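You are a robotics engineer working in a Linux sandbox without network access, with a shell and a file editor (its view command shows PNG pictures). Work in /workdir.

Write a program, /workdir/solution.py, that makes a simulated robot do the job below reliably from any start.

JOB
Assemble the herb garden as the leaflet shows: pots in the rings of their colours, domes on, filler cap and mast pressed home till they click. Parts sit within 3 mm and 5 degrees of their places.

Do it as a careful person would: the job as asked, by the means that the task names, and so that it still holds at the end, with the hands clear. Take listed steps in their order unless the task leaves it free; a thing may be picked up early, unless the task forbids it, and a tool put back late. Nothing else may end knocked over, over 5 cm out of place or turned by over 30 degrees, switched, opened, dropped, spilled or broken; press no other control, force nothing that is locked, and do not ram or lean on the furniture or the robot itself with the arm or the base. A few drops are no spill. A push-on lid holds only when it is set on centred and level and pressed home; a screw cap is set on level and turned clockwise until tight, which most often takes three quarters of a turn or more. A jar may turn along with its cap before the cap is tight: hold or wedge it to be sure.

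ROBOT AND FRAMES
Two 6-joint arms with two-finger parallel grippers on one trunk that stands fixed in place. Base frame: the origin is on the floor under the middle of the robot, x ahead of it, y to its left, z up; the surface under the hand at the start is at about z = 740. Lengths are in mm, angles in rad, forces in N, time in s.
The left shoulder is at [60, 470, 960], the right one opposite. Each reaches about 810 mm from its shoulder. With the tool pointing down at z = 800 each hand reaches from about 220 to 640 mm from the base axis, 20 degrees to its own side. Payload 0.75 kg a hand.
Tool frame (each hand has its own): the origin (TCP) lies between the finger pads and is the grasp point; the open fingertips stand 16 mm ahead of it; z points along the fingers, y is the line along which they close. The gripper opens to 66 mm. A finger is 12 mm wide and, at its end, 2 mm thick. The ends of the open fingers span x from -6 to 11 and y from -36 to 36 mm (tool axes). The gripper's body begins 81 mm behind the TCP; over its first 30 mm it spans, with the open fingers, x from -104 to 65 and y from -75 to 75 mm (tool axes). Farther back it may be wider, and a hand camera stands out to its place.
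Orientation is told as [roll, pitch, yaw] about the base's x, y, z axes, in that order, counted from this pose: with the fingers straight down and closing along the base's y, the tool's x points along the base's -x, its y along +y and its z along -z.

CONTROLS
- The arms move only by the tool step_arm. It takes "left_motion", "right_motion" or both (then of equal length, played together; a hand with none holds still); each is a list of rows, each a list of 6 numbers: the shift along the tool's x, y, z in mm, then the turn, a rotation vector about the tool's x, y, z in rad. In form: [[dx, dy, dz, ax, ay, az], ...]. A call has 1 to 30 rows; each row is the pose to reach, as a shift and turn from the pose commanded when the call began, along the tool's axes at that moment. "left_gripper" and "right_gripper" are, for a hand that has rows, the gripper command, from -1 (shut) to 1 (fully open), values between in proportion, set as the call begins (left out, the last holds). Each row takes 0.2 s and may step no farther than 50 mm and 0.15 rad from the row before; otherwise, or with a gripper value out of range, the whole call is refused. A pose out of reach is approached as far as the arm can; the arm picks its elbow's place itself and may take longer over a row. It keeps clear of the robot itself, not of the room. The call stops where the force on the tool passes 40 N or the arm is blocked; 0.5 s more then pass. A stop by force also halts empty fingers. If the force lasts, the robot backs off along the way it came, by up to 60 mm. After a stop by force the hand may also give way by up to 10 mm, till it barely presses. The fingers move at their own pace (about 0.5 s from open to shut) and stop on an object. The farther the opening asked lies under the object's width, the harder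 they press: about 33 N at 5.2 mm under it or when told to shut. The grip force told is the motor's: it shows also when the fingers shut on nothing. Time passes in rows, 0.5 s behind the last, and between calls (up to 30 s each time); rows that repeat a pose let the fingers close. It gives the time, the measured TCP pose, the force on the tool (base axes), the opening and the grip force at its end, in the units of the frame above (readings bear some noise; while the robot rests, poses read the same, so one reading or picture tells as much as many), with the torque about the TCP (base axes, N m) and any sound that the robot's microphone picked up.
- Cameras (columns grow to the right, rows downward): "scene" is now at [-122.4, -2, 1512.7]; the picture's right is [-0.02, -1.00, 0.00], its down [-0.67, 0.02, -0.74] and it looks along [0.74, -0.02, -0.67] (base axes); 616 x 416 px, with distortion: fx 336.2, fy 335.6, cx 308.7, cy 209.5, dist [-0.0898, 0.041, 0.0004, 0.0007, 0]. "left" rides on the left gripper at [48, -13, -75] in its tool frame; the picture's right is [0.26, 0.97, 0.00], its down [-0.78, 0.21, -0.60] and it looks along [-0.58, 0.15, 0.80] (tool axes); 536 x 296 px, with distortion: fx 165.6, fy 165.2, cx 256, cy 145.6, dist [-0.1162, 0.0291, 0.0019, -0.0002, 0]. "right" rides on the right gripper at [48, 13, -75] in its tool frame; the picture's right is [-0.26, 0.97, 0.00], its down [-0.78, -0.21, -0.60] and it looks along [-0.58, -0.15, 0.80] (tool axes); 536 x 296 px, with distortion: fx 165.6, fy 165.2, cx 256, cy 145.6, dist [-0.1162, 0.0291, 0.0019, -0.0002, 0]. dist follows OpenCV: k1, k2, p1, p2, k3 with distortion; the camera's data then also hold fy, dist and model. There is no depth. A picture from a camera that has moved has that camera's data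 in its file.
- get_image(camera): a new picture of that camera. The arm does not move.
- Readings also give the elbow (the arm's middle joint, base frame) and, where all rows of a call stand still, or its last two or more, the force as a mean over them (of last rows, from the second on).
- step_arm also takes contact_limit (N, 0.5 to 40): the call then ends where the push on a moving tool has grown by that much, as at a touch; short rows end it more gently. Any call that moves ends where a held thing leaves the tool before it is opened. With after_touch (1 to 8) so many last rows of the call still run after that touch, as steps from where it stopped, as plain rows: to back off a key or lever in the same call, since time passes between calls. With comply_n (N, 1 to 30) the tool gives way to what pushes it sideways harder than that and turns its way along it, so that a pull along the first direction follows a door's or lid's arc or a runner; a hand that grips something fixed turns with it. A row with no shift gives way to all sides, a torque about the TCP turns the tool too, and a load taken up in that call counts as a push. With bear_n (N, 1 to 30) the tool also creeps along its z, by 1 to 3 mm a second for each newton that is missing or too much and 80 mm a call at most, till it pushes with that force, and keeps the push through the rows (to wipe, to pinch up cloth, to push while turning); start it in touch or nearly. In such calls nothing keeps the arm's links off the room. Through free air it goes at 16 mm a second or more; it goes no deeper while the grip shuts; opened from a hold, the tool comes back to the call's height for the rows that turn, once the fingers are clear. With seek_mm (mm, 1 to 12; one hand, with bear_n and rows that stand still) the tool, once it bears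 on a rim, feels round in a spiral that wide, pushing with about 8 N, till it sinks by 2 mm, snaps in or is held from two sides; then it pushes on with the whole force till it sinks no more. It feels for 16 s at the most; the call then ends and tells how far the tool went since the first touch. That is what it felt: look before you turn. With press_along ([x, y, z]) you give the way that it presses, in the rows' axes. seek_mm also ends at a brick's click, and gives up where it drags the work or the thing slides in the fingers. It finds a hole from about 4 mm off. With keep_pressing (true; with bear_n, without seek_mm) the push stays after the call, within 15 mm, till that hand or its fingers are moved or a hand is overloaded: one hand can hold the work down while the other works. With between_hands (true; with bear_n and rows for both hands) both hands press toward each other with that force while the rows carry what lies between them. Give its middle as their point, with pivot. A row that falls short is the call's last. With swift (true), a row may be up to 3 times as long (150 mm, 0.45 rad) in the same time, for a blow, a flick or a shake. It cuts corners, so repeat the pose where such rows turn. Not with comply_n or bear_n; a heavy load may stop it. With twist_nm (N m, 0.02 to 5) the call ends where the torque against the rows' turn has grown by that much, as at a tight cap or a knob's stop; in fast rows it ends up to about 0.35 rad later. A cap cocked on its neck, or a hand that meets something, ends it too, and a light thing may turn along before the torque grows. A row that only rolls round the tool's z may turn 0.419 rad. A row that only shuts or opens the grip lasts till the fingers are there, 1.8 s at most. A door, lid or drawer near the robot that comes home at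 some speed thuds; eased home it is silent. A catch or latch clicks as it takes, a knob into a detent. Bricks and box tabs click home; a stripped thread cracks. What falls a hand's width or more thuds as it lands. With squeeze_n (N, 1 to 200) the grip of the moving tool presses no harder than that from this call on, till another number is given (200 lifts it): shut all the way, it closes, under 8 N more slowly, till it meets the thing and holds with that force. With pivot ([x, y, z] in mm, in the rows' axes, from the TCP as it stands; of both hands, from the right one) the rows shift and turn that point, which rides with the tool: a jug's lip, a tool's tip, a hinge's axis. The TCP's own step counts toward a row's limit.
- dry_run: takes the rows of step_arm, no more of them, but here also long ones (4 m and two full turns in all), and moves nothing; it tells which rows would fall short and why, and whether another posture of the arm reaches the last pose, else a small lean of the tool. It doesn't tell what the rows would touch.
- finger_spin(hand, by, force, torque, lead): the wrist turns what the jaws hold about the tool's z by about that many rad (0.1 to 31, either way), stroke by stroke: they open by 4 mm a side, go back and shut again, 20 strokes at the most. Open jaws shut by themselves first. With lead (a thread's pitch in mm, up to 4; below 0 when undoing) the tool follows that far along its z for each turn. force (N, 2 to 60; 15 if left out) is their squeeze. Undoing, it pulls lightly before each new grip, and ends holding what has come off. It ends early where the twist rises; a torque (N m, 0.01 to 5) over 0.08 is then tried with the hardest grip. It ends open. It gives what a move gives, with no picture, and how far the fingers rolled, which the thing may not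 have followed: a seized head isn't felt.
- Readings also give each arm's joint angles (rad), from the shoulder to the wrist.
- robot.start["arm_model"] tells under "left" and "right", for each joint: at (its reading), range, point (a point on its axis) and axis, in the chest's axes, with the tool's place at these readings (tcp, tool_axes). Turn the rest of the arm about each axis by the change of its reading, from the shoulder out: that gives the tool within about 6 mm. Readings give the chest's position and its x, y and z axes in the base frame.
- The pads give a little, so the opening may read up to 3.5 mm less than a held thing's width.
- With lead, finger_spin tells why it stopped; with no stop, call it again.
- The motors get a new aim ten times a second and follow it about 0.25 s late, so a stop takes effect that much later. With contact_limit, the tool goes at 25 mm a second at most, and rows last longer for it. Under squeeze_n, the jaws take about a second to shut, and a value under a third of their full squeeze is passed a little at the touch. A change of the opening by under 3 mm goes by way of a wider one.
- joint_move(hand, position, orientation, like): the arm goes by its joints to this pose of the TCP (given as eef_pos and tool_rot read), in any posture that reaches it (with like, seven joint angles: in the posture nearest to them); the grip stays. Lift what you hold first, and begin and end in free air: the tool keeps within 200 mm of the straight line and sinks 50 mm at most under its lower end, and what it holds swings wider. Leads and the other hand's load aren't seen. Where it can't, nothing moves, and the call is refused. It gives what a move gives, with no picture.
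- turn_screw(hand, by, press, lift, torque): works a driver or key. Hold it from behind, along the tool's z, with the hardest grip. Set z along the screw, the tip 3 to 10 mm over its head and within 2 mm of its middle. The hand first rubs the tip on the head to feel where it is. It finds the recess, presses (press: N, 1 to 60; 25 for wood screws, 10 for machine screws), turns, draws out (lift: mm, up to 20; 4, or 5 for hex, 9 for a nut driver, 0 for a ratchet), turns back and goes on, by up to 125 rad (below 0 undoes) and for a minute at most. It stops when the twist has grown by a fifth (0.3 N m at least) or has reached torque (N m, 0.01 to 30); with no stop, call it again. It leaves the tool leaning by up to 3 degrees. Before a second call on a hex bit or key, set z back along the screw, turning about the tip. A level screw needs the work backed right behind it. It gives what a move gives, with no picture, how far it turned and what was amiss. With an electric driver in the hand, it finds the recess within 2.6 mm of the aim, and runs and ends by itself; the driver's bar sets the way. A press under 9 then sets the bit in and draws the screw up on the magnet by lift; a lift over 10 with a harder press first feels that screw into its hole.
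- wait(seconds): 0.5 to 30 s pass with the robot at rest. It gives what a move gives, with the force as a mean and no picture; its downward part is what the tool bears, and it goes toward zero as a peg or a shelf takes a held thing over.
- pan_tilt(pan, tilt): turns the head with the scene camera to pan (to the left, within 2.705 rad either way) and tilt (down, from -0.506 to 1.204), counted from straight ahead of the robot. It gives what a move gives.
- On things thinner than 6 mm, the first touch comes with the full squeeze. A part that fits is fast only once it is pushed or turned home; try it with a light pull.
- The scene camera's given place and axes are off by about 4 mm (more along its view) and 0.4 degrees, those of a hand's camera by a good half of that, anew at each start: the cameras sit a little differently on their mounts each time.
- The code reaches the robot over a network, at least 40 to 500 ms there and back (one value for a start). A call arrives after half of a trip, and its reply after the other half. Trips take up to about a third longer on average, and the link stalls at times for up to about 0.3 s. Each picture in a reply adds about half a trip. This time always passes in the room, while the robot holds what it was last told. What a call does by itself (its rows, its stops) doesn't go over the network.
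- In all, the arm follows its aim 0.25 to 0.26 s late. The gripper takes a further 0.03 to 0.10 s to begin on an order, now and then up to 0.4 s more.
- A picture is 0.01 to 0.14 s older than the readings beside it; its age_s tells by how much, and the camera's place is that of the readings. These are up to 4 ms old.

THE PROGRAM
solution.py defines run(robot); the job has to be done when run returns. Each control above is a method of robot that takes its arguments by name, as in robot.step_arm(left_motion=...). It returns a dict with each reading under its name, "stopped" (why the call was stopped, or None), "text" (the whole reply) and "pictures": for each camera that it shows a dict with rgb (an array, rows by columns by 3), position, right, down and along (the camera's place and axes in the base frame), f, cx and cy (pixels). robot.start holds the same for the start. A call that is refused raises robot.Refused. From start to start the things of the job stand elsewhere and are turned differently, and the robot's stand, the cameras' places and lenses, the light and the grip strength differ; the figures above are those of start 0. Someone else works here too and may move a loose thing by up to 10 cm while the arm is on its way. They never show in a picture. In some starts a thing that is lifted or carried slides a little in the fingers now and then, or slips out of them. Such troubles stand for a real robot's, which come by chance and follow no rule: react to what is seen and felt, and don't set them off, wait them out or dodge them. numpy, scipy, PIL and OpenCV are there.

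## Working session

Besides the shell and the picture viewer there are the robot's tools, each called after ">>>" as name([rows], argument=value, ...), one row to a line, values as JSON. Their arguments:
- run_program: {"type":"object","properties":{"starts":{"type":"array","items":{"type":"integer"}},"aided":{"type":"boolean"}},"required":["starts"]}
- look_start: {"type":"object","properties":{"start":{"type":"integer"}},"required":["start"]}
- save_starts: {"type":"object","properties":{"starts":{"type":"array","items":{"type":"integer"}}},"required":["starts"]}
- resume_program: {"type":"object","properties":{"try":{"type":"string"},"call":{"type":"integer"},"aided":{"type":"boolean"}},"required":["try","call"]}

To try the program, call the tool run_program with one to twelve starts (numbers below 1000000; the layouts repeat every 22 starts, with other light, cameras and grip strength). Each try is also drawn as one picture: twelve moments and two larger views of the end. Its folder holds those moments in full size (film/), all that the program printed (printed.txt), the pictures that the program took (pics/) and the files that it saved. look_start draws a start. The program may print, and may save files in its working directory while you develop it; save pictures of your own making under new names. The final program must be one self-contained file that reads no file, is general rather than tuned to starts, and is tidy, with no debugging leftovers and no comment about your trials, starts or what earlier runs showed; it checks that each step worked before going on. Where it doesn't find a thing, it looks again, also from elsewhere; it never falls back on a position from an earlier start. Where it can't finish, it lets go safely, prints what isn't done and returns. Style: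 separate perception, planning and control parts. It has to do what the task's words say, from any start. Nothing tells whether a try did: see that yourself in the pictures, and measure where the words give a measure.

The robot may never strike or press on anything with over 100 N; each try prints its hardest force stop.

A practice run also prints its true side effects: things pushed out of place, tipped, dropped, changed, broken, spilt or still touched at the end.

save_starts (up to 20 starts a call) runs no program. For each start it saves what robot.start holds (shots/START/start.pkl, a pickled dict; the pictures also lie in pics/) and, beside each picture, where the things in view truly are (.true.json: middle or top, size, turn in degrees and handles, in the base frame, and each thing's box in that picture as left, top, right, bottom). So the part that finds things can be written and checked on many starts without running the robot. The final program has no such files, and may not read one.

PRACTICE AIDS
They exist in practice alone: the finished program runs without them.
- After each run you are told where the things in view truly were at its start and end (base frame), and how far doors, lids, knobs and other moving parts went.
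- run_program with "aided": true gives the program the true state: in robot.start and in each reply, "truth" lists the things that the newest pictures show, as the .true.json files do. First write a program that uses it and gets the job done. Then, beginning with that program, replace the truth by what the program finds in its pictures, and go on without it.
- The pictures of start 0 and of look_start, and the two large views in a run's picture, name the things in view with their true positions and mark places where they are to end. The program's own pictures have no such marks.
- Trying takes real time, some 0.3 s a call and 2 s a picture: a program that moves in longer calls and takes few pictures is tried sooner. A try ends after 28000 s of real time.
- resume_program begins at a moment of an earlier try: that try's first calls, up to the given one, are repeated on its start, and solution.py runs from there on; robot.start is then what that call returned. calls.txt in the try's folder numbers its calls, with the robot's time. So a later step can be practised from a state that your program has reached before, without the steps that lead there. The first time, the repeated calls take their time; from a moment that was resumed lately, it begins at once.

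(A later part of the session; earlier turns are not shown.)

>>> run_program(starts=[500,501,502,503,504,505,506,507,508,509,510,511])

```text
start 500: the program ran to its end; ended at 738 s after 470 calls; force stops 0; side effects: none; picture: runs/039_start500/film.png
truly, at the start (base frame, mm): herb trough middle [500.0, -11.0, 776.0], turned -101.0 degrees; float gauge middle [353.0, -207.0, 781.0], turned -107.0 degrees; pot deck middle [479.0, 327.0, 755.0], turned -98.0 degrees; basil pot middle [376.0, -367.0, 777.0], turned -96.0 degrees; seedling dome middle [547.0, -474.0, 761.0], turned -71.0 degrees; thyme pot middle [551.0, -256.0, 777.0], turned -88.0 degrees; seedling dome middle [635.0, -345.0, 761.0], turned -83.0 degrees; sage pot middle [476.0, -343.0, 777.0], turned -85.0 degrees; seedling dome middle [710.0, -443.0, 761.0], turned -106.0 degrees; grow lamp middle [652.0, 304.0, 755.0], turned -81.0 degrees; filler cap middle [561.0, -377.0, 748.0], turned -99.0 degrees; lamp mast middle [635.0, -251.0, 863.0], turned -81.0 degrees; mast holder middle [635.0, -251.0, 760.0], turned -81.0 degrees
truly, at the end (base frame, mm): herb trough middle [382.0, -18.0, 776.0], turned -108.0 degrees; float gauge middle [361.0, -120.0, 791.0], turned -96.0 degrees; pot deck middle [365.0, -12.0, 817.0], turned -108.0 degrees; basil pot middle [406.0, 71.0, 799.0], turned -129.0 degrees; seedling dome middle [366.0, -55.0, 834.0], turned -15.0 degrees; thyme pot middle [385.0, 8.0, 799.0], turned -60.0 degrees; seedling dome middle [405.0, 70.0, 834.0], turned -55.0 degrees; sage pot middle [367.0, -55.0, 799.0], turned -44.0 degrees; seedling dome middle [385.0, 8.0, 834.0], turned -48.0 degrees; grow lamp middle [410.0, -27.0, 976.0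], turned -108.0 degrees; filler cap middle [307.0, -103.0, 817.0], turned -56.0 degrees; lamp mast middle [448.0, -39.0, 877.0], turned -18.0 degrees
green dome, attempt 1: the green dome is not where it was
The herb garden is assembled.

start 501: the program ran to its end; ended at 710 s after 478 calls; force stops 0; side effects: none; picture: runs/039_start501/film.png
truly, at the start (base frame, mm): herb trough middle [506.0, 4.0, 776.0], turned -90.0 degrees; float gauge middle [362.0, -212.0, 781.0], turned -89.0 degrees; pot deck middle [467.0, 296.0, 755.0], turned -93.0 degrees; basil pot middle [380.0, -336.0, 777.0], turned -99.0 degrees; seedling dome middle [474.0, -432.0, 761.0], turned -85.0 degrees; thyme pot middle [540.0, -218.0, 777.0], turned -86.0 degrees; seedling dome middle [642.0, -322.0, 761.0], turned -100.0 degrees; sage pot middle [482.0, -321.0, 777.0], turned -103.0 degrees; seedling dome middle [558.0, -443.0, 761.0], turned -101.0 degrees; grow lamp middle [671.0, 281.0, 755.0], turned -100.0 degrees; filler cap middle [432.0, -247.0, 748.0], turned -120.0 degrees; lamp mast middle [625.0, -200.0, 863.0], turned -97.0 degrees; mast holder middle [625.0, -200.0, 760.0], turned -97.0 degrees
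truly, at the end (base frame, mm): herb trough middle [374.0, -8.0, 776.0], turned -101.0 degrees; float gauge middle [365.0, -112.0, 791.0], turned -99.0 degrees; pot deck middle [357.0, -4.0, 817.0], turned -101.0 degrees; basil pot middle [388.0, 83.0, 799.0], turned 10.0 degrees; seedling dome middle [388.0, 83.0, 834.0], turned 23.0 degrees; thyme pot middle [376.0, 18.0, 799.0], turned -51.0 degrees; seedling dome middle [374.0, 17.0, 834.0], turned -51.0 degrees; sage pot middle [363.0, -47.0, 799.0], turned -67.0 degrees; seedling dome middle [362.0, -47.0, 834.0], turned -52.0 degrees; grow lamp middle [404.0, -14.0, 976.0], turned -101.0 degrees; filler cap middle [310.0, -101.0, 817.0], turned -100.0 degrees; lamp mast middle [442.0, -22.0, 877.0], turned -11.0 degrees
The herb garden is assembled.

start 502: the program ran to its end; ended at 698 s after 457 calls; force stops 0; side effects: none; picture: runs/039_start502/film.png
truly, at the start (base frame, mm): herb trough middle [544.0, -37.0, 776.0], turned -86.0 degrees; float gauge middle [513.0, -242.0, 781.0], turned -88.0 degrees; pot deck middle [484.0, 295.0, 755.0], turned -107.0 degrees; basil pot middle [369.0, -289.0, 777.0], turned -84.0 degrees; seedling dome middle [446.0, -460.0, 761.0], turned -56.0 degrees; thyme pot middle [600.0, -227.0, 777.0], turned -94.0 degrees; seedling dome middle [644.0, -350.0, 761.0], turned -77.0 degrees; sage pot middle [451.0, -325.0, 777.0], turned -84.0 degrees; seedling dome middle [526.0, -428.0, 761.0], turned -90.0 degrees; grow lamp middle [686.0, 322.0, 755.0], turned -98.0 degrees; filler cap middle [524.0, -297.0, 748.0], turned -87.0 degrees; lamp mast middle [693.0, -228.0, 863.0], turned -89.0 degrees; mast holder middle [693.0, -228.0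, 760.0], turned -89.0 degrees
truly, at the end (base frame, mm): herb trough middle [383.0, -17.0, 776.0], turned -102.0 degrees; float gauge middle [372.0, -121.0, 791.0], turned -99.0 degrees; pot deck middle [366.0, -13.0, 817.0], turned -102.0 degrees; basil pot middle [399.0, 75.0, 799.0], turned -1.0 degrees; seedling dome middle [398.0, 75.0, 834.0], turned 59.0 degrees; thyme pot middle [386.0, 9.0, 799.0], turned -69.0 degrees; seedling dome middle [386.0, 8.0, 834.0], turned -43.0 degrees; sage pot middle [371.0, -55.0, 799.0], turned -37.0 degrees; seedling dome middle [371.0, -56.0, 834.0], turned -42.0 degrees; grow lamp middle [412.0, -24.0, 976.0], turned -102.0 degrees; filler cap middle [316.0, -109.0, 817.0], turned -41.0 degrees; lamp mast middle [451.0, -32.0, 877.0], turned -12.0 degrees
The herb garden is assembled.

start 503: the program ran to its end; ended at 667 s after 423 calls; force stops 0; side effects: none; picture: runs/039_start503/film.png
truly, at the start (base frame, mm): herb trough middle [549.0, -37.0, 776.0], turned -103.0 degrees; float gauge middle [466.0, -257.0, 781.0], turned -104.0 degrees; pot deck middle [394.0, 291.0, 755.0], turned -87.0 degrees; basil pot middle [463.0, -412.0, 777.0], turned -89.0 degrees; seedling dome middle [539.0, -440.0, 761.0], turned -93.0 degrees; thyme pot middle [556.0, -241.0, 777.0], turned -88.0 degrees; seedling dome middle [675.0, -331.0, 761.0], turned -87.0 degrees; sage pot middle [382.0, -276.0, 777.0], turned -105.0 degrees; seedling dome middle [611.0, -453.0, 761.0], turned -66.0 degrees; grow lamp middle [556.0, 321.0, 755.0], turned -94.0 degrees; filler cap middle [560.0, -312.0, 748.0], turned -84.0 degrees; lamp mast middle [652.0, -254.0, 863.0], turned -90.0 degrees
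truly, at the end (base frame, mm): herb trough middle [375.0, -28.0, 776.0], turned -114.0 degrees; float gauge middle [343.0, -128.0, 791.0], turned -81.0 degrees; pot deck middle [358.0, -20.0, 817.0], turned -114.0 degrees; basil pot middle [408.0, 59.0, 799.0], turned 9.0 degrees; seedling dome middle [381.0, -2.0, 834.0], turned -50.0 degrees; thyme pot middle [382.0, -2.0, 799.0], turned -68.0 degrees; seedling dome middle [354.0, -62.0, 834.0], turned -81.0 degrees; sage pot middle [355.0, -62.0, 799.0], turned -81.0 degrees; seedling dome middle [407.0, 58.0, 834.0], turned -15.0 degrees; grow lamp middle [402.0, -40.0, 976.0], turned -114.0 degrees; filler cap middle [291.0, -104.0, 817.0], turned -93.0 degrees; lamp mast middle [439.0, -56.0, 877.0], turned -24.0 degrees
The herb garden is assembled.

start 504: the program ran to its end; ended at 792 s after 416 calls; force stops 0; side effects: none; picture: runs/039_start504/film.png
truly, at the start (base frame, mm): herb trough middle [575.0, -39.0, 776.0], turned -93.0 degrees; float gauge middle [418.0, -190.0, 781.0], turned -90.0 degrees; pot deck middle [430.0, 308.0, 755.0], turned -85.0 degrees; basil pot middle [360.0, -323.0, 777.0], turned -96.0 degrees; seedling dome middle [421.0, -466.0, 761.0], turned -98.0 degrees; thyme pot middle [546.0, -273.0, 777.0], turned -95.0 degrees; seedling dome middle [627.0, -356.0, 761.0], turned -81.0 degrees; sage pot middle [451.0, -304.0, 777.0], turned -67.0 degrees; seedling dome middle [661.0, -462.0, 761.0], turned -95.0 degrees; grow lamp middle [604.0, 264.0, 755.0], turned -82.0 degrees; filler cap middle [493.0, -391.0, 748.0], turned -77.0 degrees; lamp mast middle [641.0, -241.0, 863.0], turned -102.0 degrees; mast holder middle [641.0, -241.0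, 760.0], turned -102.0 degrees
truly, at the end (base frame, mm): herb trough middle [383.0, -18.0, 776.0], turned -102.0 degrees; float gauge middle [372.0, -122.0, 791.0], turned -117.0 degrees; pot deck middle [364.0, -15.0, 817.0], turned -102.0 degrees; basil pot middle [397.0, 72.0, 799.0], turned 17.0 degrees; seedling dome middle [382.0, 6.0, 834.0], turned -12.0 degrees; thyme pot middle [383.0, 7.0, 799.0], turned -48.0 degrees; seedling dome middle [368.0, -58.0, 834.0], turned -49.0 degrees; sage pot middle [369.0, -57.0, 799.0], turned -50.0 degrees; seedling dome middle [397.0, 71.0, 834.0], turned -36.0 degrees; grow lamp middle [412.0, -25.0, 976.0], turned -102.0 degrees; filler cap middle [315.0, -111.0, 817.0], turned -30.0 degrees; lamp mast middle [451.0, -33.0, 877.0], turned -12.0 degrees
The herb garden is assembled.

start 505: the program ran to its end; ended at 735 s after 400 calls; force stops 0; side effects: none; picture: runs/039_start505/film.png
truly, at the start (base frame, mm): herb trough middle [499.0, -17.0, 776.0], turned -76.0 degrees; float gauge middle [325.0, -158.0, 781.0], turned -91.0 degrees; pot deck middle [478.0, 298.0, 755.0], turned -100.0 degrees; basil pot middle [378.0, -398.0, 777.0], turned -96.0 degrees; seedling dome middle [463.0, -465.0, 761.0], turned -62.0 degrees; thyme pot middle [553.0, -227.0, 777.0], turned -91.0 degrees; seedling dome middle [701.0, -354.0, 761.0], turned -64.0 degrees; sage pot middle [378.0, -323.0, 777.0], turned -84.0 degrees; seedling dome middle [655.0, -461.0, 761.0], turned -107.0 degrees; grow lamp middle [658.0, 328.0, 755.0], turned -102.0 degrees; filler cap middle [538.0, -308.0, 748.0], turned -112.0 degrees; lamp mast middle [643.0, -267.0, 863.0], turned -91.0 degrees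; mast holder middle [643.0, -267.0, 760.0], turned -91.0 degrees
truly, at the end (base frame, mm): herb trough middle [379.0, 6.0, 776.0], turned -89.0 degrees; float gauge middle [391.0, -97.0, 791.0], turned -105.0 degrees; pot deck middle [361.0, 6.0, 817.0], turned -89.0 degrees; basil pot middle [374.0, 99.0, 799.0], turned -123.0 degrees; seedling dome middle [374.0, 98.0, 834.0], turned -32.0 degrees; thyme pot middle [374.0, 32.0, 799.0], turned -61.0 degrees; seedling dome middle [374.0, 32.0, 834.0], turned -18.0 degrees; sage pot middle [375.0, -34.0, 799.0], turned -53.0 degrees; seedling dome middle [375.0, -35.0, 834.0], turned -47.0 degrees; grow lamp middle [409.0, 6.0, 976.0], turned -90.0 degrees; filler cap middle [334.0, -98.0, 817.0], turned -97.0 degrees; lamp mast middle [448.0, 7.0, 877.0], turned 0.0 degrees; mast holder middle [642.0, -268.0, 760.0], turned -91.0 degrees
The herb garden is assembled.

start 506: the program ran to its end; ended at 819 s after 497 calls; force stops 0; side effects: none; picture: runs/039_start506/film.png
truly, at the start (base frame, mm): herb trough middle [563.0, -26.0, 776.0], turned -98.0 degrees; float gauge middle [408.0, -164.0, 781.0], turned -105.0 degrees; pot deck middle [441.0, 296.0, 755.0], turned -93.0 degrees; basil pot middle [372.0, -375.0, 777.0], turned -56.0 degrees; seedling dome middle [463.0, -443.0, 761.0], turned -100.0 degrees; thyme pot middle [526.0, -246.0, 777.0], turned -81.0 degrees; seedling dome middle [644.0, -340.0, 761.0], turned -78.0 degrees; sage pot middle [384.0, -263.0, 777.0], turned -54.0 degrees; seedling dome middle [626.0, -438.0, 761.0], turned -52.0 degrees; grow lamp middle [619.0, 284.0, 755.0], turned -72.0 degrees; filler cap middle [466.0, -332.0,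 748.0], turned -66.0 degrees; lamp mast middle [626.0, -256.0, 863.0], turned -82.0 degrees; mast holder middle [626.0, -256.0, 760.0], turned -82.0 degrees
truly, at the end (base frame, mm): herb trough middle [380.0, -16.0, 776.0], turned -102.0 degrees; float gauge middle [369.0, -120.0, 791.0], turned -117.0 degrees; pot deck middle [363.0, -12.0, 817.0], turned -102.0 degrees; basil pot middle [396.0, 74.0, 799.0], turned -76.0 degrees; seedling dome middle [395.0, 74.0, 834.0], turned -98.0 degrees; thyme pot middle [382.0, 10.0, 799.0], turned -33.0 degrees; seedling dome middle [368.0, -55.0, 834.0], turned -76.0 degrees; sage pot middle [368.0, -55.0, 799.0], turned -39.0 degrees; seedling dome middle [381.0, 10.0, 834.0], turned 12.0 degrees; grow lamp middle [410.0, -22.0, 976.0], turned -102.0 degrees; filler cap middle [314.0, -108.0, 817.0], turned -33.0 degrees; lamp mast middle [448.0, -30.0, 877.0], turned -12.0 degrees; mast holder middle [624.0, -257.0, 760.0], turned -82.0 degrees
deck, attempt 1: the deck is not where it was
The herb garden is assembled.

start 507: the program ran to its end; ended at 792 s after 467 calls; force stops 0; side effects: none; picture: runs/039_start507/film.png
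truly, at the start (base frame, mm): herb trough middle [578.0, -9.0, 776.0], turned -82.0 degrees; float gauge middle [429.0, -175.0, 781.0], turned -70.0 degrees; pot deck middle [418.0, 308.0, 755.0], turned -95.0 degrees; basil pot middle [369.0, -361.0, 777.0], turned -88.0 degrees; seedling dome middle [455.0, -408.0, 761.0], turned -126.0 degrees; thyme pot middle [561.0, -229.0, 777.0], turned -110.0 degrees; seedling dome middle [692.0, -324.0, 761.0], turned -63.0 degrees; sage pot middle [477.0, -305.0, 777.0], turned -96.0 degrees; seedling dome middle [548.0, -461.0, 761.0], turned -74.0 degrees; grow lamp middle [574.0, 283.0, 755.0], turned -84.0 degrees; filler cap middle [608.0, -333.0, 748.0], turned -74.0 degrees; lamp mast middle [672.0, -215.0, 863.0], turned -88.0 degrees
truly, at the end (base frame, mm): herb trough middle [380.0, -3.0, 776.0], turned -91.0 degrees; float gauge middle [389.0, -107.0, 791.0], turned -113.0 degrees; pot deck middle [360.0, -4.0, 817.0], turned -91.0 degrees; basil pot middle [375.0, 88.0, 799.0], turned -119.0 degrees; seedling dome middle [373.0, -44.0, 834.0], turned -81.0 degrees; thyme pot middle [374.0, 22.0, 799.0], turned -79.0 degrees; seedling dome middle [375.0, 88.0, 834.0], turned -18.0 degrees; sage pot middle [374.0, -43.0, 799.0], turned -51.0 degrees; seedling dome middle [373.0, 21.0, 834.0], turned -14.0 degrees; grow lamp middle [410.0, -4.0, 976.0], turned -91.0 degrees; filler cap middle [331.0, -107.0, 817.0], turned -29.0 degrees; lamp mast middle [449.0, -4.0, 877.0], turned -1.0 degrees
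The herb garden is assembled.

start 508: the program ran to its end; ended at 646 s after 432 calls; force stops 0; side effects: none; picture: runs/039_start508/film.png
truly, at the start (base frame, mm): herb trough middle [554.0, -40.0, 776.0], turned -98.0 degrees; float gauge middle [399.0, -166.0, 781.0], turned -75.0 degrees; pot deck middle [471.0, 287.0, 755.0], turned -86.0 degrees; basil pot middle [349.0, -330.0, 777.0], turned -96.0 degrees; seedling dome middle [539.0, -436.0, 761.0], turned -66.0 degrees; thyme pot middle [550.0, -269.0, 777.0], turned -87.0 degrees; seedling dome middle [641.0, -343.0, 761.0], turned -107.0 degrees; sage pot middle [468.0, -301.0, 777.0], turned -97.0 degrees; seedling dome middle [624.0, -475.0, 761.0], turned -109.0 degrees; grow lamp middle [696.0, 272.0, 755.0], turned -59.0 degrees; filler cap middle [424.0, -383.0, 748.0], turned -55.0 degrees; lamp mast middle [635.0, -245.0, 863.0], turned -90.0 degrees; mast holder middle [635.0, -245.0, 760.0], turned -90.0 degrees; leaflet middle [803.0, -168.0, 873.0], turned -85.0 degrees
truly, at the end (base frame, mm): herb trough middle [379.0, -10.0, 776.0], turned -102.0 degrees; float gauge middle [369.0, -115.0, 791.0], turned -86.0 degrees; pot deck middle [362.0, -6.0, 817.0], turned -102.0 degrees; basil pot middle [394.0, 81.0, 799.0], turned 11.0 degrees; seedling dome middle [394.0, 80.0, 834.0], turned 27.0 degrees; thyme pot middle [381.0, 16.0, 799.0], turned -88.0 degrees; seedling dome middle [366.0, -48.0, 834.0], turned -74.0 degrees; sage pot middle [367.0, -48.0, 799.0], turned -68.0 degrees; seedling dome middle [380.0, 16.0, 834.0], turned -46.0 degrees; grow lamp middle [409.0, -16.0, 976.0], turned -102.0 degrees; filler cap middle [314.0, -102.0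, 817.0], turned -23.0 degrees; lamp mast middle [447.0, -24.0, 877.0], turned -12.0 degrees
The herb garden is assembled.

start 509: the program ran to its end; ended at 765 s after 469 calls; force stops 0; side effects: none; picture: runs/039_start509/film.png
truly, at the start (base frame, mm): herb trough middle [566.0, -15.0, 776.0], turned -78.0 degrees; float gauge middle [366.0, -145.0, 781.0], turned -120.0 degrees; pot deck middle [396.0, 311.0, 755.0], turned -101.0 degrees; basil pot middle [358.0, -292.0, 777.0], turned -51.0 degrees; seedling dome middle [462.0, -457.0, 761.0], turned -56.0 degrees; thyme pot middle [540.0, -260.0, 777.0], turned -75.0 degrees; seedling dome middle [677.0, -347.0, 761.0], turned -92.0 degrees; sage pot middle [451.0, -299.0, 777.0], turned -87.0 degrees; seedling dome middle [621.0, -468.0, 761.0], turned -109.0 degrees; grow lamp middle [629.0, 341.0, 755.0], turned -100.0 degrees; filler cap middle [598.0, -363.0, 748.0], turned -92.0 degrees; lamp mast middle [648.0, -253.0, 863.0], turned -104.0 degrees
truly, at the end (base frame, mm): herb trough middle [384.0, -4.0, 776.0], turned -90.0 degrees; float gauge middle [396.0, -107.0, 791.0], turned 165.0 degrees; pot deck middle [365.0, -4.0, 817.0], turned -90.0 degrees; basil pot middle [378.0, 87.0, 799.0], turned 40.0 degrees; seedling dome middle [378.0, 21.0, 834.0], turned 4.0 degrees; thyme pot middle [378.0, 21.0, 799.0], turned -44.0 degrees; seedling dome middle [379.0, -45.0, 834.0], turned -62.0 degrees; sage pot middle [378.0, -45.0, 799.0], turned -58.0 degrees; seedling dome middle [377.0, 86.0, 834.0], turned -48.0 degrees; grow lamp middle [414.0, -4.0, 976.0], turned -90.0 degrees; filler cap middle [337.0, -109.0, 817.0], turned -47.0 degrees;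 lamp mast middle [453.0, -3.0, 877.0], turned 0.0 degrees
lamp, attempt 1: stopped in row 8 (left hand): the held thing left the tool; the commanded pose is now the measured one
While backing off: the lamp has slipped out of the hand
The herb garden is assembled.

start 510: the program ran to its end; ended at 719 s after 423 calls; force stops 0; side effects: none; picture: runs/039_start510/film.png
truly, at the start (base frame, mm): herb trough middle [579.0, -43.0, 776.0], turned -94.0 degrees; float gauge middle [502.0, -223.0, 781.0], turned -84.0 degrees; pot deck middle [454.0, 285.0, 755.0], turned -65.0 degrees; basil pot middle [361.0, -415.0, 777.0], turned -59.0 degrees; seedling dome middle [454.0, -475.0, 761.0], turned -100.0 degrees; thyme pot middle [560.0, -296.0, 777.0], turned -91.0 degrees; seedling dome middle [647.0, -357.0, 761.0], turned -73.0 degrees; sage pot middle [389.0, -240.0, 777.0], turned -109.0 degrees; seedling dome middle [531.0, -421.0, 761.0], turned -90.0 degrees; grow lamp middle [665.0, 276.0, 755.0], turned -104.0 degrees; filler cap middle [572.0, -358.0, 748.0], turned -92.0 degrees; lamp mast middle [639.0, -245.0, 863.0], turned -91.0 degrees
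truly, at the end (base frame, mm): herb trough middle [375.0, -25.0, 776.0], turned -108.0 degrees; float gauge middle [353.0, -127.0, 791.0], turned -100.0 degrees; pot deck middle [356.0, -20.0, 817.0], turned -108.0 degrees; basil pot middle [398.0, 63.0, 799.0], turned 58.0 degrees; seedling dome middle [355.0, -62.0, 834.0], turned -44.0 degrees; thyme pot middle [377.0, 1.0, 799.0], turned -17.0 degrees; seedling dome middle [377.0, 1.0, 834.0], turned -32.0 degrees; sage pot middle [356.0, -62.0, 799.0], turned -98.0 degrees; seedling dome middle [398.0, 63.0, 834.0], turned 15.0 degrees; grow lamp middle [403.0, -35.0, 976.0], turned -108.0 degrees; filler cap middle [297.0, -109.0, 817.0], turned -110.0 degrees; lamp mast middle [441.0, -47.0, 877.0], turned -18.0 degrees
green dome, attempt 1: the green dome is not where it was
The herb garden is assembled.

start 511: the program ran to its end; ended at 744 s after 479 calls; force stops 0; side effects: none; picture: runs/039_start511/film.png
truly, at the start (base frame, mm): herb trough middle [530.0, -39.0, 776.0], turned -80.0 degrees; float gauge middle [360.0, -109.0, 781.0], turned -99.0 degrees; pot deck middle [492.0, 305.0, 755.0], turned -99.0 degrees; basil pot middle [348.0, -302.0, 777.0], turned -55.0 degrees; seedling dome middle [474.0, -476.0, 761.0], turned -77.0 degrees; thyme pot middle [544.0, -243.0, 777.0], turned -75.0 degrees; seedling dome middle [611.0, -352.0, 761.0], turned -78.0 degrees; sage pot middle [339.0, -210.0, 777.0], turned -106.0 degrees; seedling dome middle [640.0, -457.0, 761.0], turned -75.0 degrees; grow lamp middle [711.0, 262.0, 755.0], turned -111.0 degrees; filler cap middle [454.0, -379.0, 748.0], turned -55.0 degrees; lamp mast middle [648.0, -251.0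, 863.0], turned -95.0 degrees; mast holder middle [648.0, -251.0, 760.0], turned -95.0 degrees
truly, at the end (base frame, mm): herb trough middle [371.0, -1.0, 776.0], turned -89.0 degrees; float gauge middle [384.0, -104.0, 791.0], turned -112.0 degrees; pot deck middle [353.0, -1.0, 817.0], turned -89.0 degrees; basil pot middle [366.0, 92.0, 799.0], turned -99.0 degrees; seedling dome middle [365.0, 92.0, 834.0], turned -61.0 degrees; thyme pot middle [367.0, 25.0, 799.0], turned -59.0 degrees; seedling dome middle [367.0, -41.0, 834.0], turned -32.0 degrees; sage pot middle [368.0, -40.0, 799.0], turned -91.0 degrees; seedling dome middle [366.0, 24.0, 834.0], turned -16.0 degrees; grow lamp middle [401.0, -1.0, 976.0], turned -89.0 degrees; filler cap middle [327.0, -105.0, 817.0], turned -10.0 degrees; lamp mast middle [441.0, 0.0, 877.0], turned 1.0 degrees
The herb garden is assembled.
```

```bash
cd /workdir/dev; cp ../solution.py ../solution_run039.py; cat ends.py; python ends.py 039; ls ../runs/039_start500; cat e_slip.py; cat devlib.py; cat base.py; cat vf.py
```

```text
from base import *
import os
cache='/workdir/dev/ends.pkl'; C=pickle.load(open(cache,'rb')) if os.path.exists(cache) else {}
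for r in sys.argv[1:]:
    for d in sorted(glob.glob('/workdir/runs/%03d_*'%int(r))):
        if d not in C and os.path.exists(d+'/log.pkl'):
            L=pickle.load(open(d+'/log.pkl','rb')); C[d]=[v['truth'] for v in L['views'] if v['hand']=='scene'][-1]
pickle.dump(C,open(cache,'wb'))
print(list(C.values())[0][:2])
R={}
for d,t in C.items():
    if int(d.split('/')[-1][:3]) not in map(int,sys.argv[1:]): continue
    W=tposes(t); 
    if 'trough' not in W: continue
    rel={}
    for n,T in W.items():
        p=apply(inv(W['trough']),T[:3,3])
        if 'dome' in n: n=min(RING_XY,key=lambda c:abs(RING_XY[c][0]-p[0]))+' dome'
        if n in PARTS:
            S=np.eye(4); m=n
            while m!='trough': S=PARTS[m].seat@S; m=PARTS[m].base
            rel[n]=(p-S[:3,3])[:2]
    for c in RING_XY: rel[c+' d-p']=rel[c+' dome']-rel[c+' pot']
    for n,v in rel.items(): R.setdefault(n,[]).append(v)
    print(d[-12:],' '.join('%s(%.1f,%.1f)'%(n[0]+n.split()[-1][0] if ' ' in n else n,*rel[n]) for n in ['deck','green pot','green dome','yellow pot','yellow dome','purple pot','purple dome','cap','float','mast'] if n in rel))
for n,v in R.items(): v=np.array(v); print(n,v.mean(0),v.std(0),'max %.1f'%np.linalg.norm(v-v.mean(0),axis=1).max())
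[{'name': 'herb trough', 'centre': [373.0, -25.0, 776.0], 'size': [280.0, 177.0, 72.0], 'yaw': -108.0, 'tilt': 0, 'foot_top_z': [740.0, 812.0]}, {'name': 'float gauge', 'centre': [351.0, -127.0, 791.0], 'size': [30.0, 30.0, 82.0], 'yaw': -81.0, 'tilt': 0, 'foot_top_z': [750.0, 832.0]}]
calls.txt
film
film.png
pics
printed.txt
solution.py
_carry = Job.carry_over
DROPPED = set(); RNG = [None]
CHANCE = {'float': .3, 'deck': .2, 'cap': .4, 'green pot': .3, 'yellow pot': .3, 'purple pot': .3, 'green dome': .4, 'yellow dome': .4, 'purple dome': .4, 'mast': .7, 'lamp': .7}
def carry_over(self, arm):
    name = arm.cargo
    if RNG[0] is None: RNG[0] = np.random.default_rng(int(self.link.start['left_eef_pos'][0] * 10))
    if name not in DROPPED:
        DROPPED.add(name); u, f, r = RNG[0].uniform(), RNG[0].uniform(0.05, 0.45), RNG[0].normal(size=3)
        if u < CHANCE[name]:
            part, seat = PARTS[name], self.layout.seat(name)
            held = arm.held @ inv(best_turn(part, seat, arm.held, self.body.room(arm))[1])
            goal = drawn_in(arm.side, lifted(seat, part.entry + HOVER + 25) @ inv(held), REACH - 10)
            path = route(arm.side, arm.q, goal, self.body.room(arm), arm.opening, apply(arm.held, part.shape.hull_points()))
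            if path:
                n = max(1, int(len(path) * f)); arm.run(path[:n])
                try: arm.glide(nudged(arm.tool, np.r_[0, 0, 0, r * 0.15]))
                except Setback: pass
                arm.grip(66); arm.grip(0); self.body.scene()
                print('DROPPED', name, 'from', arm.tool[:3, 3], _truth(self, name))
                raise Setback('drop')
    return _carry(self, arm)
Job.carry_over = carry_over
def recover(self, regrip):
    print('SETBACK', fits(), '' if sys.exc_info()[0] is Setback else traceback.format_exc()[-600:]); _recover(self, regrip)
Job.recover = recover
def assemble(self):
    for arm in self.arms.values(): arm.park()
    bad = []
    for title, step in self.steps():
        if 'dome' in title and title.replace('dome', 'pot') in bad: continue
        name = title.replace('pressing ', '')
        if name in bad or name in PARTS and PARTS[name].base in bad: continue
        if not self.attempt(title, step):
            bad.append(title)
            if title == 'calibration': break
    print('failed:', bad)
Job.assemble = assemble


# ---- development aids ----
import pickle, time, traceback, sys
np.set_printoptions(precision=2, suppress=True, linewidth=200)
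VIEWS, CALLS, TAG = [], [], ['']
say = print
def wrap(angle, period=2 * np.pi): return (angle + period / 2) % period - period / 2
LOG = []
def print(*a, **k): LOG.append(' '.join(' '.join(str(x) for x in a).split()))
class Logged:
    def __init__(s, r): s.r = r; s.start = r.start; s.Refused = r.Refused
    def __getattr__(s, name):
        def call(**k):
            o = getattr(s.r, name)(**k)
            CALLS.append(dict(name=name, args=k, tag=TAG[0], out={a: b for a, b in o.items() if a != 'pictures'}))
            if name == 'get_image' and k['camera'] == 'scene':
                VIEWS.append(dict(hand='scene', pic=o['pictures']['scene'], tag=TAG[0], truth=o.get('truth'), call=len(CALLS)))
            if name == 'get_image': s.last_image = o
            if name not in ('get_image',):
                ex = [l for l in o['text'].split('\n') if l.strip() and not l.startswith(('left_', 'right_', 'chest', 'head', 'time_s', 'truth', 'left joints', 'right joints'))]
                if ex or o.get('stopped'): print('   [%d %s]' % (CALL0[0] + len(CALLS), name), str(ex)[:200])
            return o
        return call
_look = Arm.look
def look(self):
    v = _look(self); o = self.link.robot.last_image
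    VIEWS.append(dict(hand=self.side, pic=o['pictures'][self.side], tool=v.tool, read_q=self.read_q.copy(), mount=self.camera.mount, opening=self.opening, tag=TAG[0], truth=o.get('truth'), call=len(CALLS)))
    return v
Arm.look = look
def dump(extra=None):
    open('log.txt', 'w').write('\n'.join(LOG) + '\n')
    pickle.dump(dict(views=VIEWS, calls=CALLS, extra=extra), open('log.pkl', 'wb'))
NAMES = {'herb trough': 'trough', 'pot deck': 'deck', 'grow lamp': 'lamp', 'lamp mast': 'mast', 'mast holder': 'holder', 'float gauge': 'float', 'filler cap': 'cap', 'basil pot': 'green pot', 'thyme pot': 'yellow pot', 'sage pot': 'purple pot', 'seedling dome': 'dome'}
def truth_poses(truth):
    out = {}; k = 0
    for t in truth:
        n = NAMES.get(t['name'])
        if n is None: continue
        if n == 'dome': n = list(RING_XY)[k] + ' dome'; k += 1
        T = upright(t['centre'][0], t['centre'][1], t['foot_top_z'][0], t['yaw'] * DEG)
        out[n] = T @ pose((0, {'trough': -18.5, 'lamp': 39.5}.get(n, 0), 0))
    return out
def deg(t): return np.r_[t[:3], t[3:] / DEG]

def wrap_print(cls, name, fn):
    old = getattr(cls, name)
    def new(self, *a, **k):
        r = old(self, *a, **k); fn(self, r, *a, **k); return r
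    setattr(cls, name, new)
FITS = []
wrap_print(Arm, 'note', lambda self, r, reply: setattr(self, 'reply', reply))
_locate = locate
def locate(views, shape, prior):
    f = _locate(views, shape, prior); n = [k for k, s in SHAPES.items() if s is shape]
    if n and VIEWS:
        VIEWS[-1].setdefault('fits', []).append((n[0], f.T, f.support, f.count, prior.T)); FITS.append('%s %.2f/%d' % (n[0], f.support, f.count))
    return f
def fits():
    s = ' | '.join(FITS); FITS.clear(); return s
def _m(self, r, **k):
    rel = self.offset(); arm = self.arm
    print('  v%d off' % (len(VIEWS) - 1), rel[:3, 3], 'rot', np.array([rel[0, 2], rel[1, 2], wrap(yaw_of(rel), 2 * np.pi / len(self.part.turns))]) / DEG, 'F', arm.reply[arm.side + '_contact_force'], fits(), true_offset(arm.link.robot.last_image.get('truth'), self.name))
def true_offset(truth, name):
    if not truth: return ''
    key = 'seedling dome' if 'dome' in name else [k for k, v in NAMES.items() if v == name][0]
    W = truth_poses(truth); ts = [t for t in truth if t['name'] == key]
    if 'trough' not in W or not ts: return ''
    S = W['trough']; chainl = []; n = name
    while n != 'trough': chainl.append(n); n = PARTS[n].base
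    for n in chainl[::-1]: S = S @ PARTS[n].seat
    if name == 'lamp': S = S @ pose((0, -39.5, 0))
    t = min(ts, key=lambda t: norm(t['centre'] - S[:3, 3]))
    return 'TRUE %s tilt %s' % (apply(inv(S), t['centre']) - Z * t['size'][2] / 2, t['tilt'])
wrap_print(Fitting, 'measure', _m)
wrap_print(Job, 'close_in', lambda self, r, arm, name, grip, **k: print('  v%d close_in' % (len(VIEWS) - 1), name, deg(twist_between(r @ grip, arm.tool)), 'lean %.0f' % (np.arccos(-arm.tool[2, 2]) / DEG), fits()))
wrap_print(Body, 'check_hold', lambda self, r, arm: print('  v%d holds' % (len(VIEWS) - 1), arm.cargo, 'opening', arm.opening, 'tilt %.1f' % (tilt_of(arm.tool @ arm.held) / DEG), 'slip', apply(r, PINCH) - PINCH, '%.1f' % (norm(rotvec(r[:3, :3])) / DEG), fits()))
wrap_print(Body, 'calibrate', lambda self, r: print('cal', [a.offsets / DEG for a in self.arms.values()], fits()[-250:], errors(self)))
wrap_print(Job, 'seen_offset', lambda self, r, name, eye: print('  v%d seated' % (len(VIEWS) - 1), None if r is None else deg(twist_between(np.eye(4), r)), fits()))
def errors(body):
    t = body.link.robot.last_image.get('truth')
    if not t: return ''
    W = truth_poses(t); out = []
    for n, T in body.layout.where.items():
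        if n in W and n not in body.layout.fitted:
            R = min((W[m] for m in W if 'dome' in m), key=lambda R: norm(T - R)) if 'dome' in n else W[n]
            out.append('%s %.0f' % (n, norm((T - R)[:2, 3])))
    return ', '.join(out)
_search = search
def search(layout, view, screens, names):
    r = _search(layout, view, screens, names); fits(); print('  v%d search' % (len(VIEWS) - 1), names if len(names) < 10 else 'all', 'missing', r); return r
def _t(T): return '(%.0f %.0f %.0f) tilt %.0f' % (*T[:3, 3], tilt_of(T) / DEG)
def _truth(job, name):
    key = 'seedling dome' if 'dome' in name else [k for k, v in NAMES.items() if v == name][0]
    return [(t['centre'], t['tilt']) for t in job.link.robot.last_image.get('truth') or [] if t['name'] == key]
wrap_print(Body, 'inspect', lambda self, r, name: print('  inspected', name, SHAPES[name].middle(self.layout.where[name]), _t(self.layout.where[name]), 'TRUE', _truth(self, name)))
wrap_print(Job, 'put_down', lambda self, r, arm: print('  put down', [(n, _t(T)) for n, T in self.layout.where.items() if n in self.layout.handled and n not in self.layout.fitted], 'lean %.0f' % (np.arccos(-arm.tool[2, 2]) / DEG)))
def report(job):
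    t = job.link.robot.get_image(camera='scene').get('truth')
    return {n: true_offset(t, n) for n in job.layout.fitted} if t else {}
CALL0 = [0]
def save_state(job, key):
    d = dict(layout=job.layout.__dict__, arms={s: {k: v for k, v in a.__dict__.items() if k not in ('link', 'camera', 'reply')} for s, a in job.arms.items()},
             cams={s: {k: v for k, v in a.camera.__dict__.items() if k != 'masks'} for s, a in job.arms.items()}, call=CALL0[0] + len(CALLS),
             body={k: v for k, v in job.body.__dict__.items() if k not in ('link', 'arms', 'layout')})
    open('state_%s.pkl' % key.replace(' ', '_'), 'wb').write(pickle.dumps(d)); print('== %s: call %d, t=%.0f' % (key, d['call'], max([0] + [c['out'].get('time_s', 0) for c in CALLS[-6:]])))
def load_state(robot, path):
    d = pickle.load(open(path, 'rb')); job = Job.__new__(Job); body = job.body = Body.__new__(Body); body.head = Body.HEAD_POSES[0]; body.head_mount = np.eye(4); body.__dict__.update(d.get('body', {}))
    job.link = body.link = Link(robot); job.layout = body.layout = Layout(); job.layout.__dict__.update(d['layout']); job.arms = body.arms = {}; CALL0[0] = d['call']
    for s in d['arms']:
        a = job.arms[s] = Arm.__new__(Arm); a.__dict__.update(d['arms'][s]); a.link = job.link; job.link.arms.append(a); a.camera = HandCamera.__new__(HandCamera); a.camera.__dict__.update(d['cams'][s]); a.camera.masks = {}; a.reply = {}
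    return job
JOB = [None]; COUNT = {}
_attempt, _survey, _recover = Job.attempt, Body.survey, Job.recover
def attempt(self, title, step):
    JOB[0] = self; TAG[0] = title.split(' the')[0]; return _attempt(self, title, step)
def survey(self, *a, **k):
    n = COUNT[TAG[0]] = COUNT.get(TAG[0], -1) + 1; save_state(JOB[0], TAG[0] + str(n or '')); _survey(self, *a, **k); fits()
def recover(self, regrip):
    say(LOG[-1][:150]); print('SETBACK', fits(), '' if sys.exc_info()[0] is Setback else traceback.format_exc()[-600:]); _recover(self, regrip)
Job.attempt, Body.survey, Job.recover = attempt, survey, recover
def run(robot):
    robot = Logged(robot); t0 = time.time()
    try:
        if RESUME:
            job = load_state(robot, '/workdir/runs/%s/state_%s.pkl' % (RESUME[0], RESUME[1].replace(' ', '_'))); steps = job.steps()
            if 'HOOK' in globals(): HOOK(job)
            steps = steps[[RESUME[1].startswith(t.split(' the')[0]) for t, _ in steps].index(True):][:RESUME[2] if len(RESUME) > 2 else 99]
            say('done' if all(job.attempt(*s) for s in steps) else 'FAILED')
        else:
            job = Job(robot); job.assemble(); say(LOG[-1])
        print(report(job))
    except Exception: print(traceback.format_exc()); say('CRASH', traceback.format_exc()[-200:])
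    print('real %.0f s' % (time.time() - t0)); dump()
wrap_print(Fitting, 'insert', lambda self, r, aim: print('  INSERT', self.name, r))
_press = Arm.press
def press(self, depth, newtons):
    a = self.tool; _press(self, depth, newtons); print('  PRESS %.1f %d moved' % (depth, newtons), apply(self.tool, FINGERTIP) - apply(a, FINGERTIP), 'F', self.reply[self.side + '_contact_force'], self.link.catch)
Arm.press = press
import sys,glob,pickle,json
for f in sorted(glob.glob('/workdir/src/[a-y]_*.py')): exec(compile(open(f).read(),f,'exec'))
np.set_printoptions(precision=2,suppress=True,linewidth=200)
def draw(view,items,scale=3,crop=True,rot180=False,pad=15,size=None):
    im=cv2.resize(view.rgb.astype(np.uint8),None,fx=scale,fy=scale,interpolation=cv2.INTER_CUBIC)[:,:,::-1].copy()
    allp=[]
    for shape,T in items:
        o=Outline(view,shape,T)
        if not len(o): continue
        d,c=o.match(1.5)
        for p,dd,cc in zip(o.pixels,d,c):
            cv2.circle(im,tuple(np.rint((p+0.5)*scale-0.5).astype(int)),1,(0,255,0) if cc>0.15 and abs(dd)<0.9 else (0,0,255),-1)
        allp.append(o.pixels)
    if crop and allp:
        a=np.vstack(allp); lo=((a.min(0)-pad).clip(0)*scale).astype(int); hi=((a.max(0)+pad)*scale).astype(int)
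        im=im[lo[1]:hi[1],lo[0]:hi[0]]
    if rot180: im=im[::-1,::-1].copy()
    return im
def montage(ims,cols,out='/workdir/m.png',cell=(400,300),labels=None):
    w,h=cell; M=np.zeros((h*((len(ims)+cols-1)//cols),w*cols,3),np.uint8)
    for k,i in enumerate(ims):
        s=min(w/i.shape[1],h/i.shape[0]); i=cv2.resize(i,(max(1,int(i.shape[1]*s)),max(1,int(i.shape[0]*s))),interpolation=cv2.INTER_AREA if s<1 else cv2.INTER_LINEAR)
        if labels: cv2.putText(i,str(labels[k]),(2,12),0,0.45,(0,255,255),1)
        M[k//cols*h:k//cols*h+i.shape[0],k%cols*w:k%cols*w+i.shape[1]]=i
    cv2.imwrite(out,M)
def wrap(angle, period=2 * np.pi): return (angle + period / 2) % period - period / 2
R0=np.diag([-1.,1,-1])
def rotm(rpy): return Rotation.from_euler('xyz',rpy).as_matrix()@R0
_cams={}
def handcam(start,h):
    if (start,h) not in _cams:
        d=pickle.load(open(f'/workdir/shots/{start}/start.pkl','rb'))
        _cams[start,h]=HandCamera(d['pictures'][h],pose(d[h+'_eef_pos'],rotm(d[h+'_tool_rot'])),d[h+'_opening'])
    return _cams[start,h]
def load(run,start=''):
    p=glob.glob(f'/workdir/runs/{run:03d}_start{start}'+('' if start!='' else '*'))[0]; start=int(p.split('start')[1]); out=[]
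    for e in pickle.load(open(p+'/log.pkl','rb')):
        c=handcam(start,e['hand']); v=c.view(e['pic'],c.read_tool(e['pic']),e['read'][e['hand']+'_opening']); v.e=e; v.start=start; out.append(v)
    return out
def things(start):
    T={}
    for c in ['scene','left','right']:
        for t in json.load(open(f'/workdir/shots/{start}/pics/000_{c}.true.json'))['things']: T[(t['name'],tuple(t['centre']))]=t
    return list(T.values())
OFF={'herb trough':(0,-18.5),'grow lamp':(0,39.5)}
def tpose(t):
    T=upright(t['centre'][0],t['centre'][1],t['foot_top_z'][0],t['yaw']*DEG)
    return T@pose((*OFF.get(t['name'],(0,0)),0))
def true(start,name,i=0): return tpose([t for t in things(start) if t['name']==name][i])
NAMES = {'herb trough': 'trough', 'pot deck': 'deck', 'grow lamp': 'lamp', 'lamp mast': 'mast', 'mast holder': 'holder', 'float gauge': 'float', 'filler cap': 'cap', 'basil pot': 'green pot', 'thyme pot': 'yellow pot', 'sage pot': 'purple pot', 'seedling dome': 'dome'}
def tposes(truth):
    out={}; k=0
    for t in truth or []:
        n=NAMES.get(t['name'])
        if n is None: continue
        if n=='dome': n=list(RING_XY)[k]+' dome'; k+=1
        out[n]=tpose(t)
    return out
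def deg(t): return np.r_[t[:3],t[3:]/DEG]
def views(run,start):
    L=pickle.load(open(f'/workdir/runs/{run:03d}_start{start}/log.pkl','rb')); out=[]; cams={}
    for e in L['views']:
        if e['hand']=='scene': v=View(e['pic'])
        else:
            h=e['hand']
            if h not in cams:
                c=HandCamera.__new__(HandCamera); c.mount=e['mount']; w=View(e['pic'],pose(rotation=rot(X*np.pi))); c.size=w.rgb.shape[1::-1]
                px=np.stack(np.meshgrid(*(np.arange(0.5,n,2) for n in c.size)),-1); c.rays=apply(c.mount@w.camera,w.on_plane(px,-200)); c.masks={}; cams[h]=c
            v=cams[h].view(e['pic'],e['tool'],e['opening'])
        v.e=e; v.tag=e['tag']; v.hand=e['hand']; v.W=tposes(e['truth']); v.start=start; out.append(v)
    return out
def crop(v,p,r,scale=4):
    c=v.project(np.array(p,float)); k=max(8,int(r*v.focal[0]/norm(v.eye-p))); x,y=np.rint(c).astype(int)
    im=np.pad(v.rgb.astype(np.uint8),((400,400),(400,400),(0,0)))[np.clip(y,-200,500)+400-k:np.clip(y,-200,500)+400+k,np.clip(x,-200,700)+400-k:np.clip(x,-200,700)+400+k,::-1]
    im=cv2.resize(im,None,fx=scale,fy=scale,interpolation=cv2.INTER_CUBIC)
    return im if v.hand=='scene' else im[::-1,::-1].copy()
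def state(run,start,step):
    d=pickle.load(open(f'/workdir/runs/{run:03d}_start{start}/state_{step.replace(" ","_")}.pkl','rb')); job=Job.__new__(Job); b=job.body=Body.__new__(Body); job.layout=b.layout=Layout(); job.layout.__dict__.update(d['layout']); job.arms=b.arms={}; b.__dict__.update(d.get('body',{}))
    for s in d['arms']:
        a=job.arms[s]=Arm.__new__(Arm); a.__dict__.update(d['arms'][s])
    return job
def pic(run,start,name):
    p=f'/workdir/runs/{run:03d}_start{start}/pics/{name}'; d=json.load(open(p+'.json')); d['rgb']=cv2.imread(p+'.png')[:,:,::-1].copy(); return d
# vf.py run start idx... [crop-part] : draws the last fit of each thing in those views
from base import *
run,start=int(sys.argv[1]),int(sys.argv[2]); V=views(run,start); ims=[];lab=[]
idx=[int(a) for a in sys.argv[3:] if a.lstrip('-').isdigit()]; opt=[a for a in sys.argv[3:] if not a.lstrip('-').isdigit()]
for i in idx:
    v=V[i]; last={}
    for n,T,s,c,p in v.e.get('fits',[]): last[n]=T
    items=[(SHAPES[n],T) for n,T in last.items() if not opt or opt[0]=='all' or n in opt[0].split(',')]
    ims.append(draw(v,items,scale=5,rot180=False,crop=bool(opt) and opt[0]!='all')); lab.append(f'{i} {v.hand}')
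    if 'raw' in opt:
        o=[Outline(v,s,T).pixels for s,T in items]; a=np.vstack(o); lo=((a.min(0)-15).clip(0)*5).astype(int); hi=((a.max(0)+15)*5).astype(int)
        ims.append(cv2.resize((255*(v.rgb/255)**0.6).astype(np.uint8),None,fx=5,fy=5,interpolation=cv2.INTER_CUBIC)[lo[1]:hi[1],lo[0]:hi[0],::-1].copy()); lab.append('raw')
n=len(ims); cols=1 if n==1 else 2 if n<=6 else 3 if n<=9 else 4
montage(ims,cols,cell=(1600//cols,int(1600//cols*0.62)),labels=lab)
```

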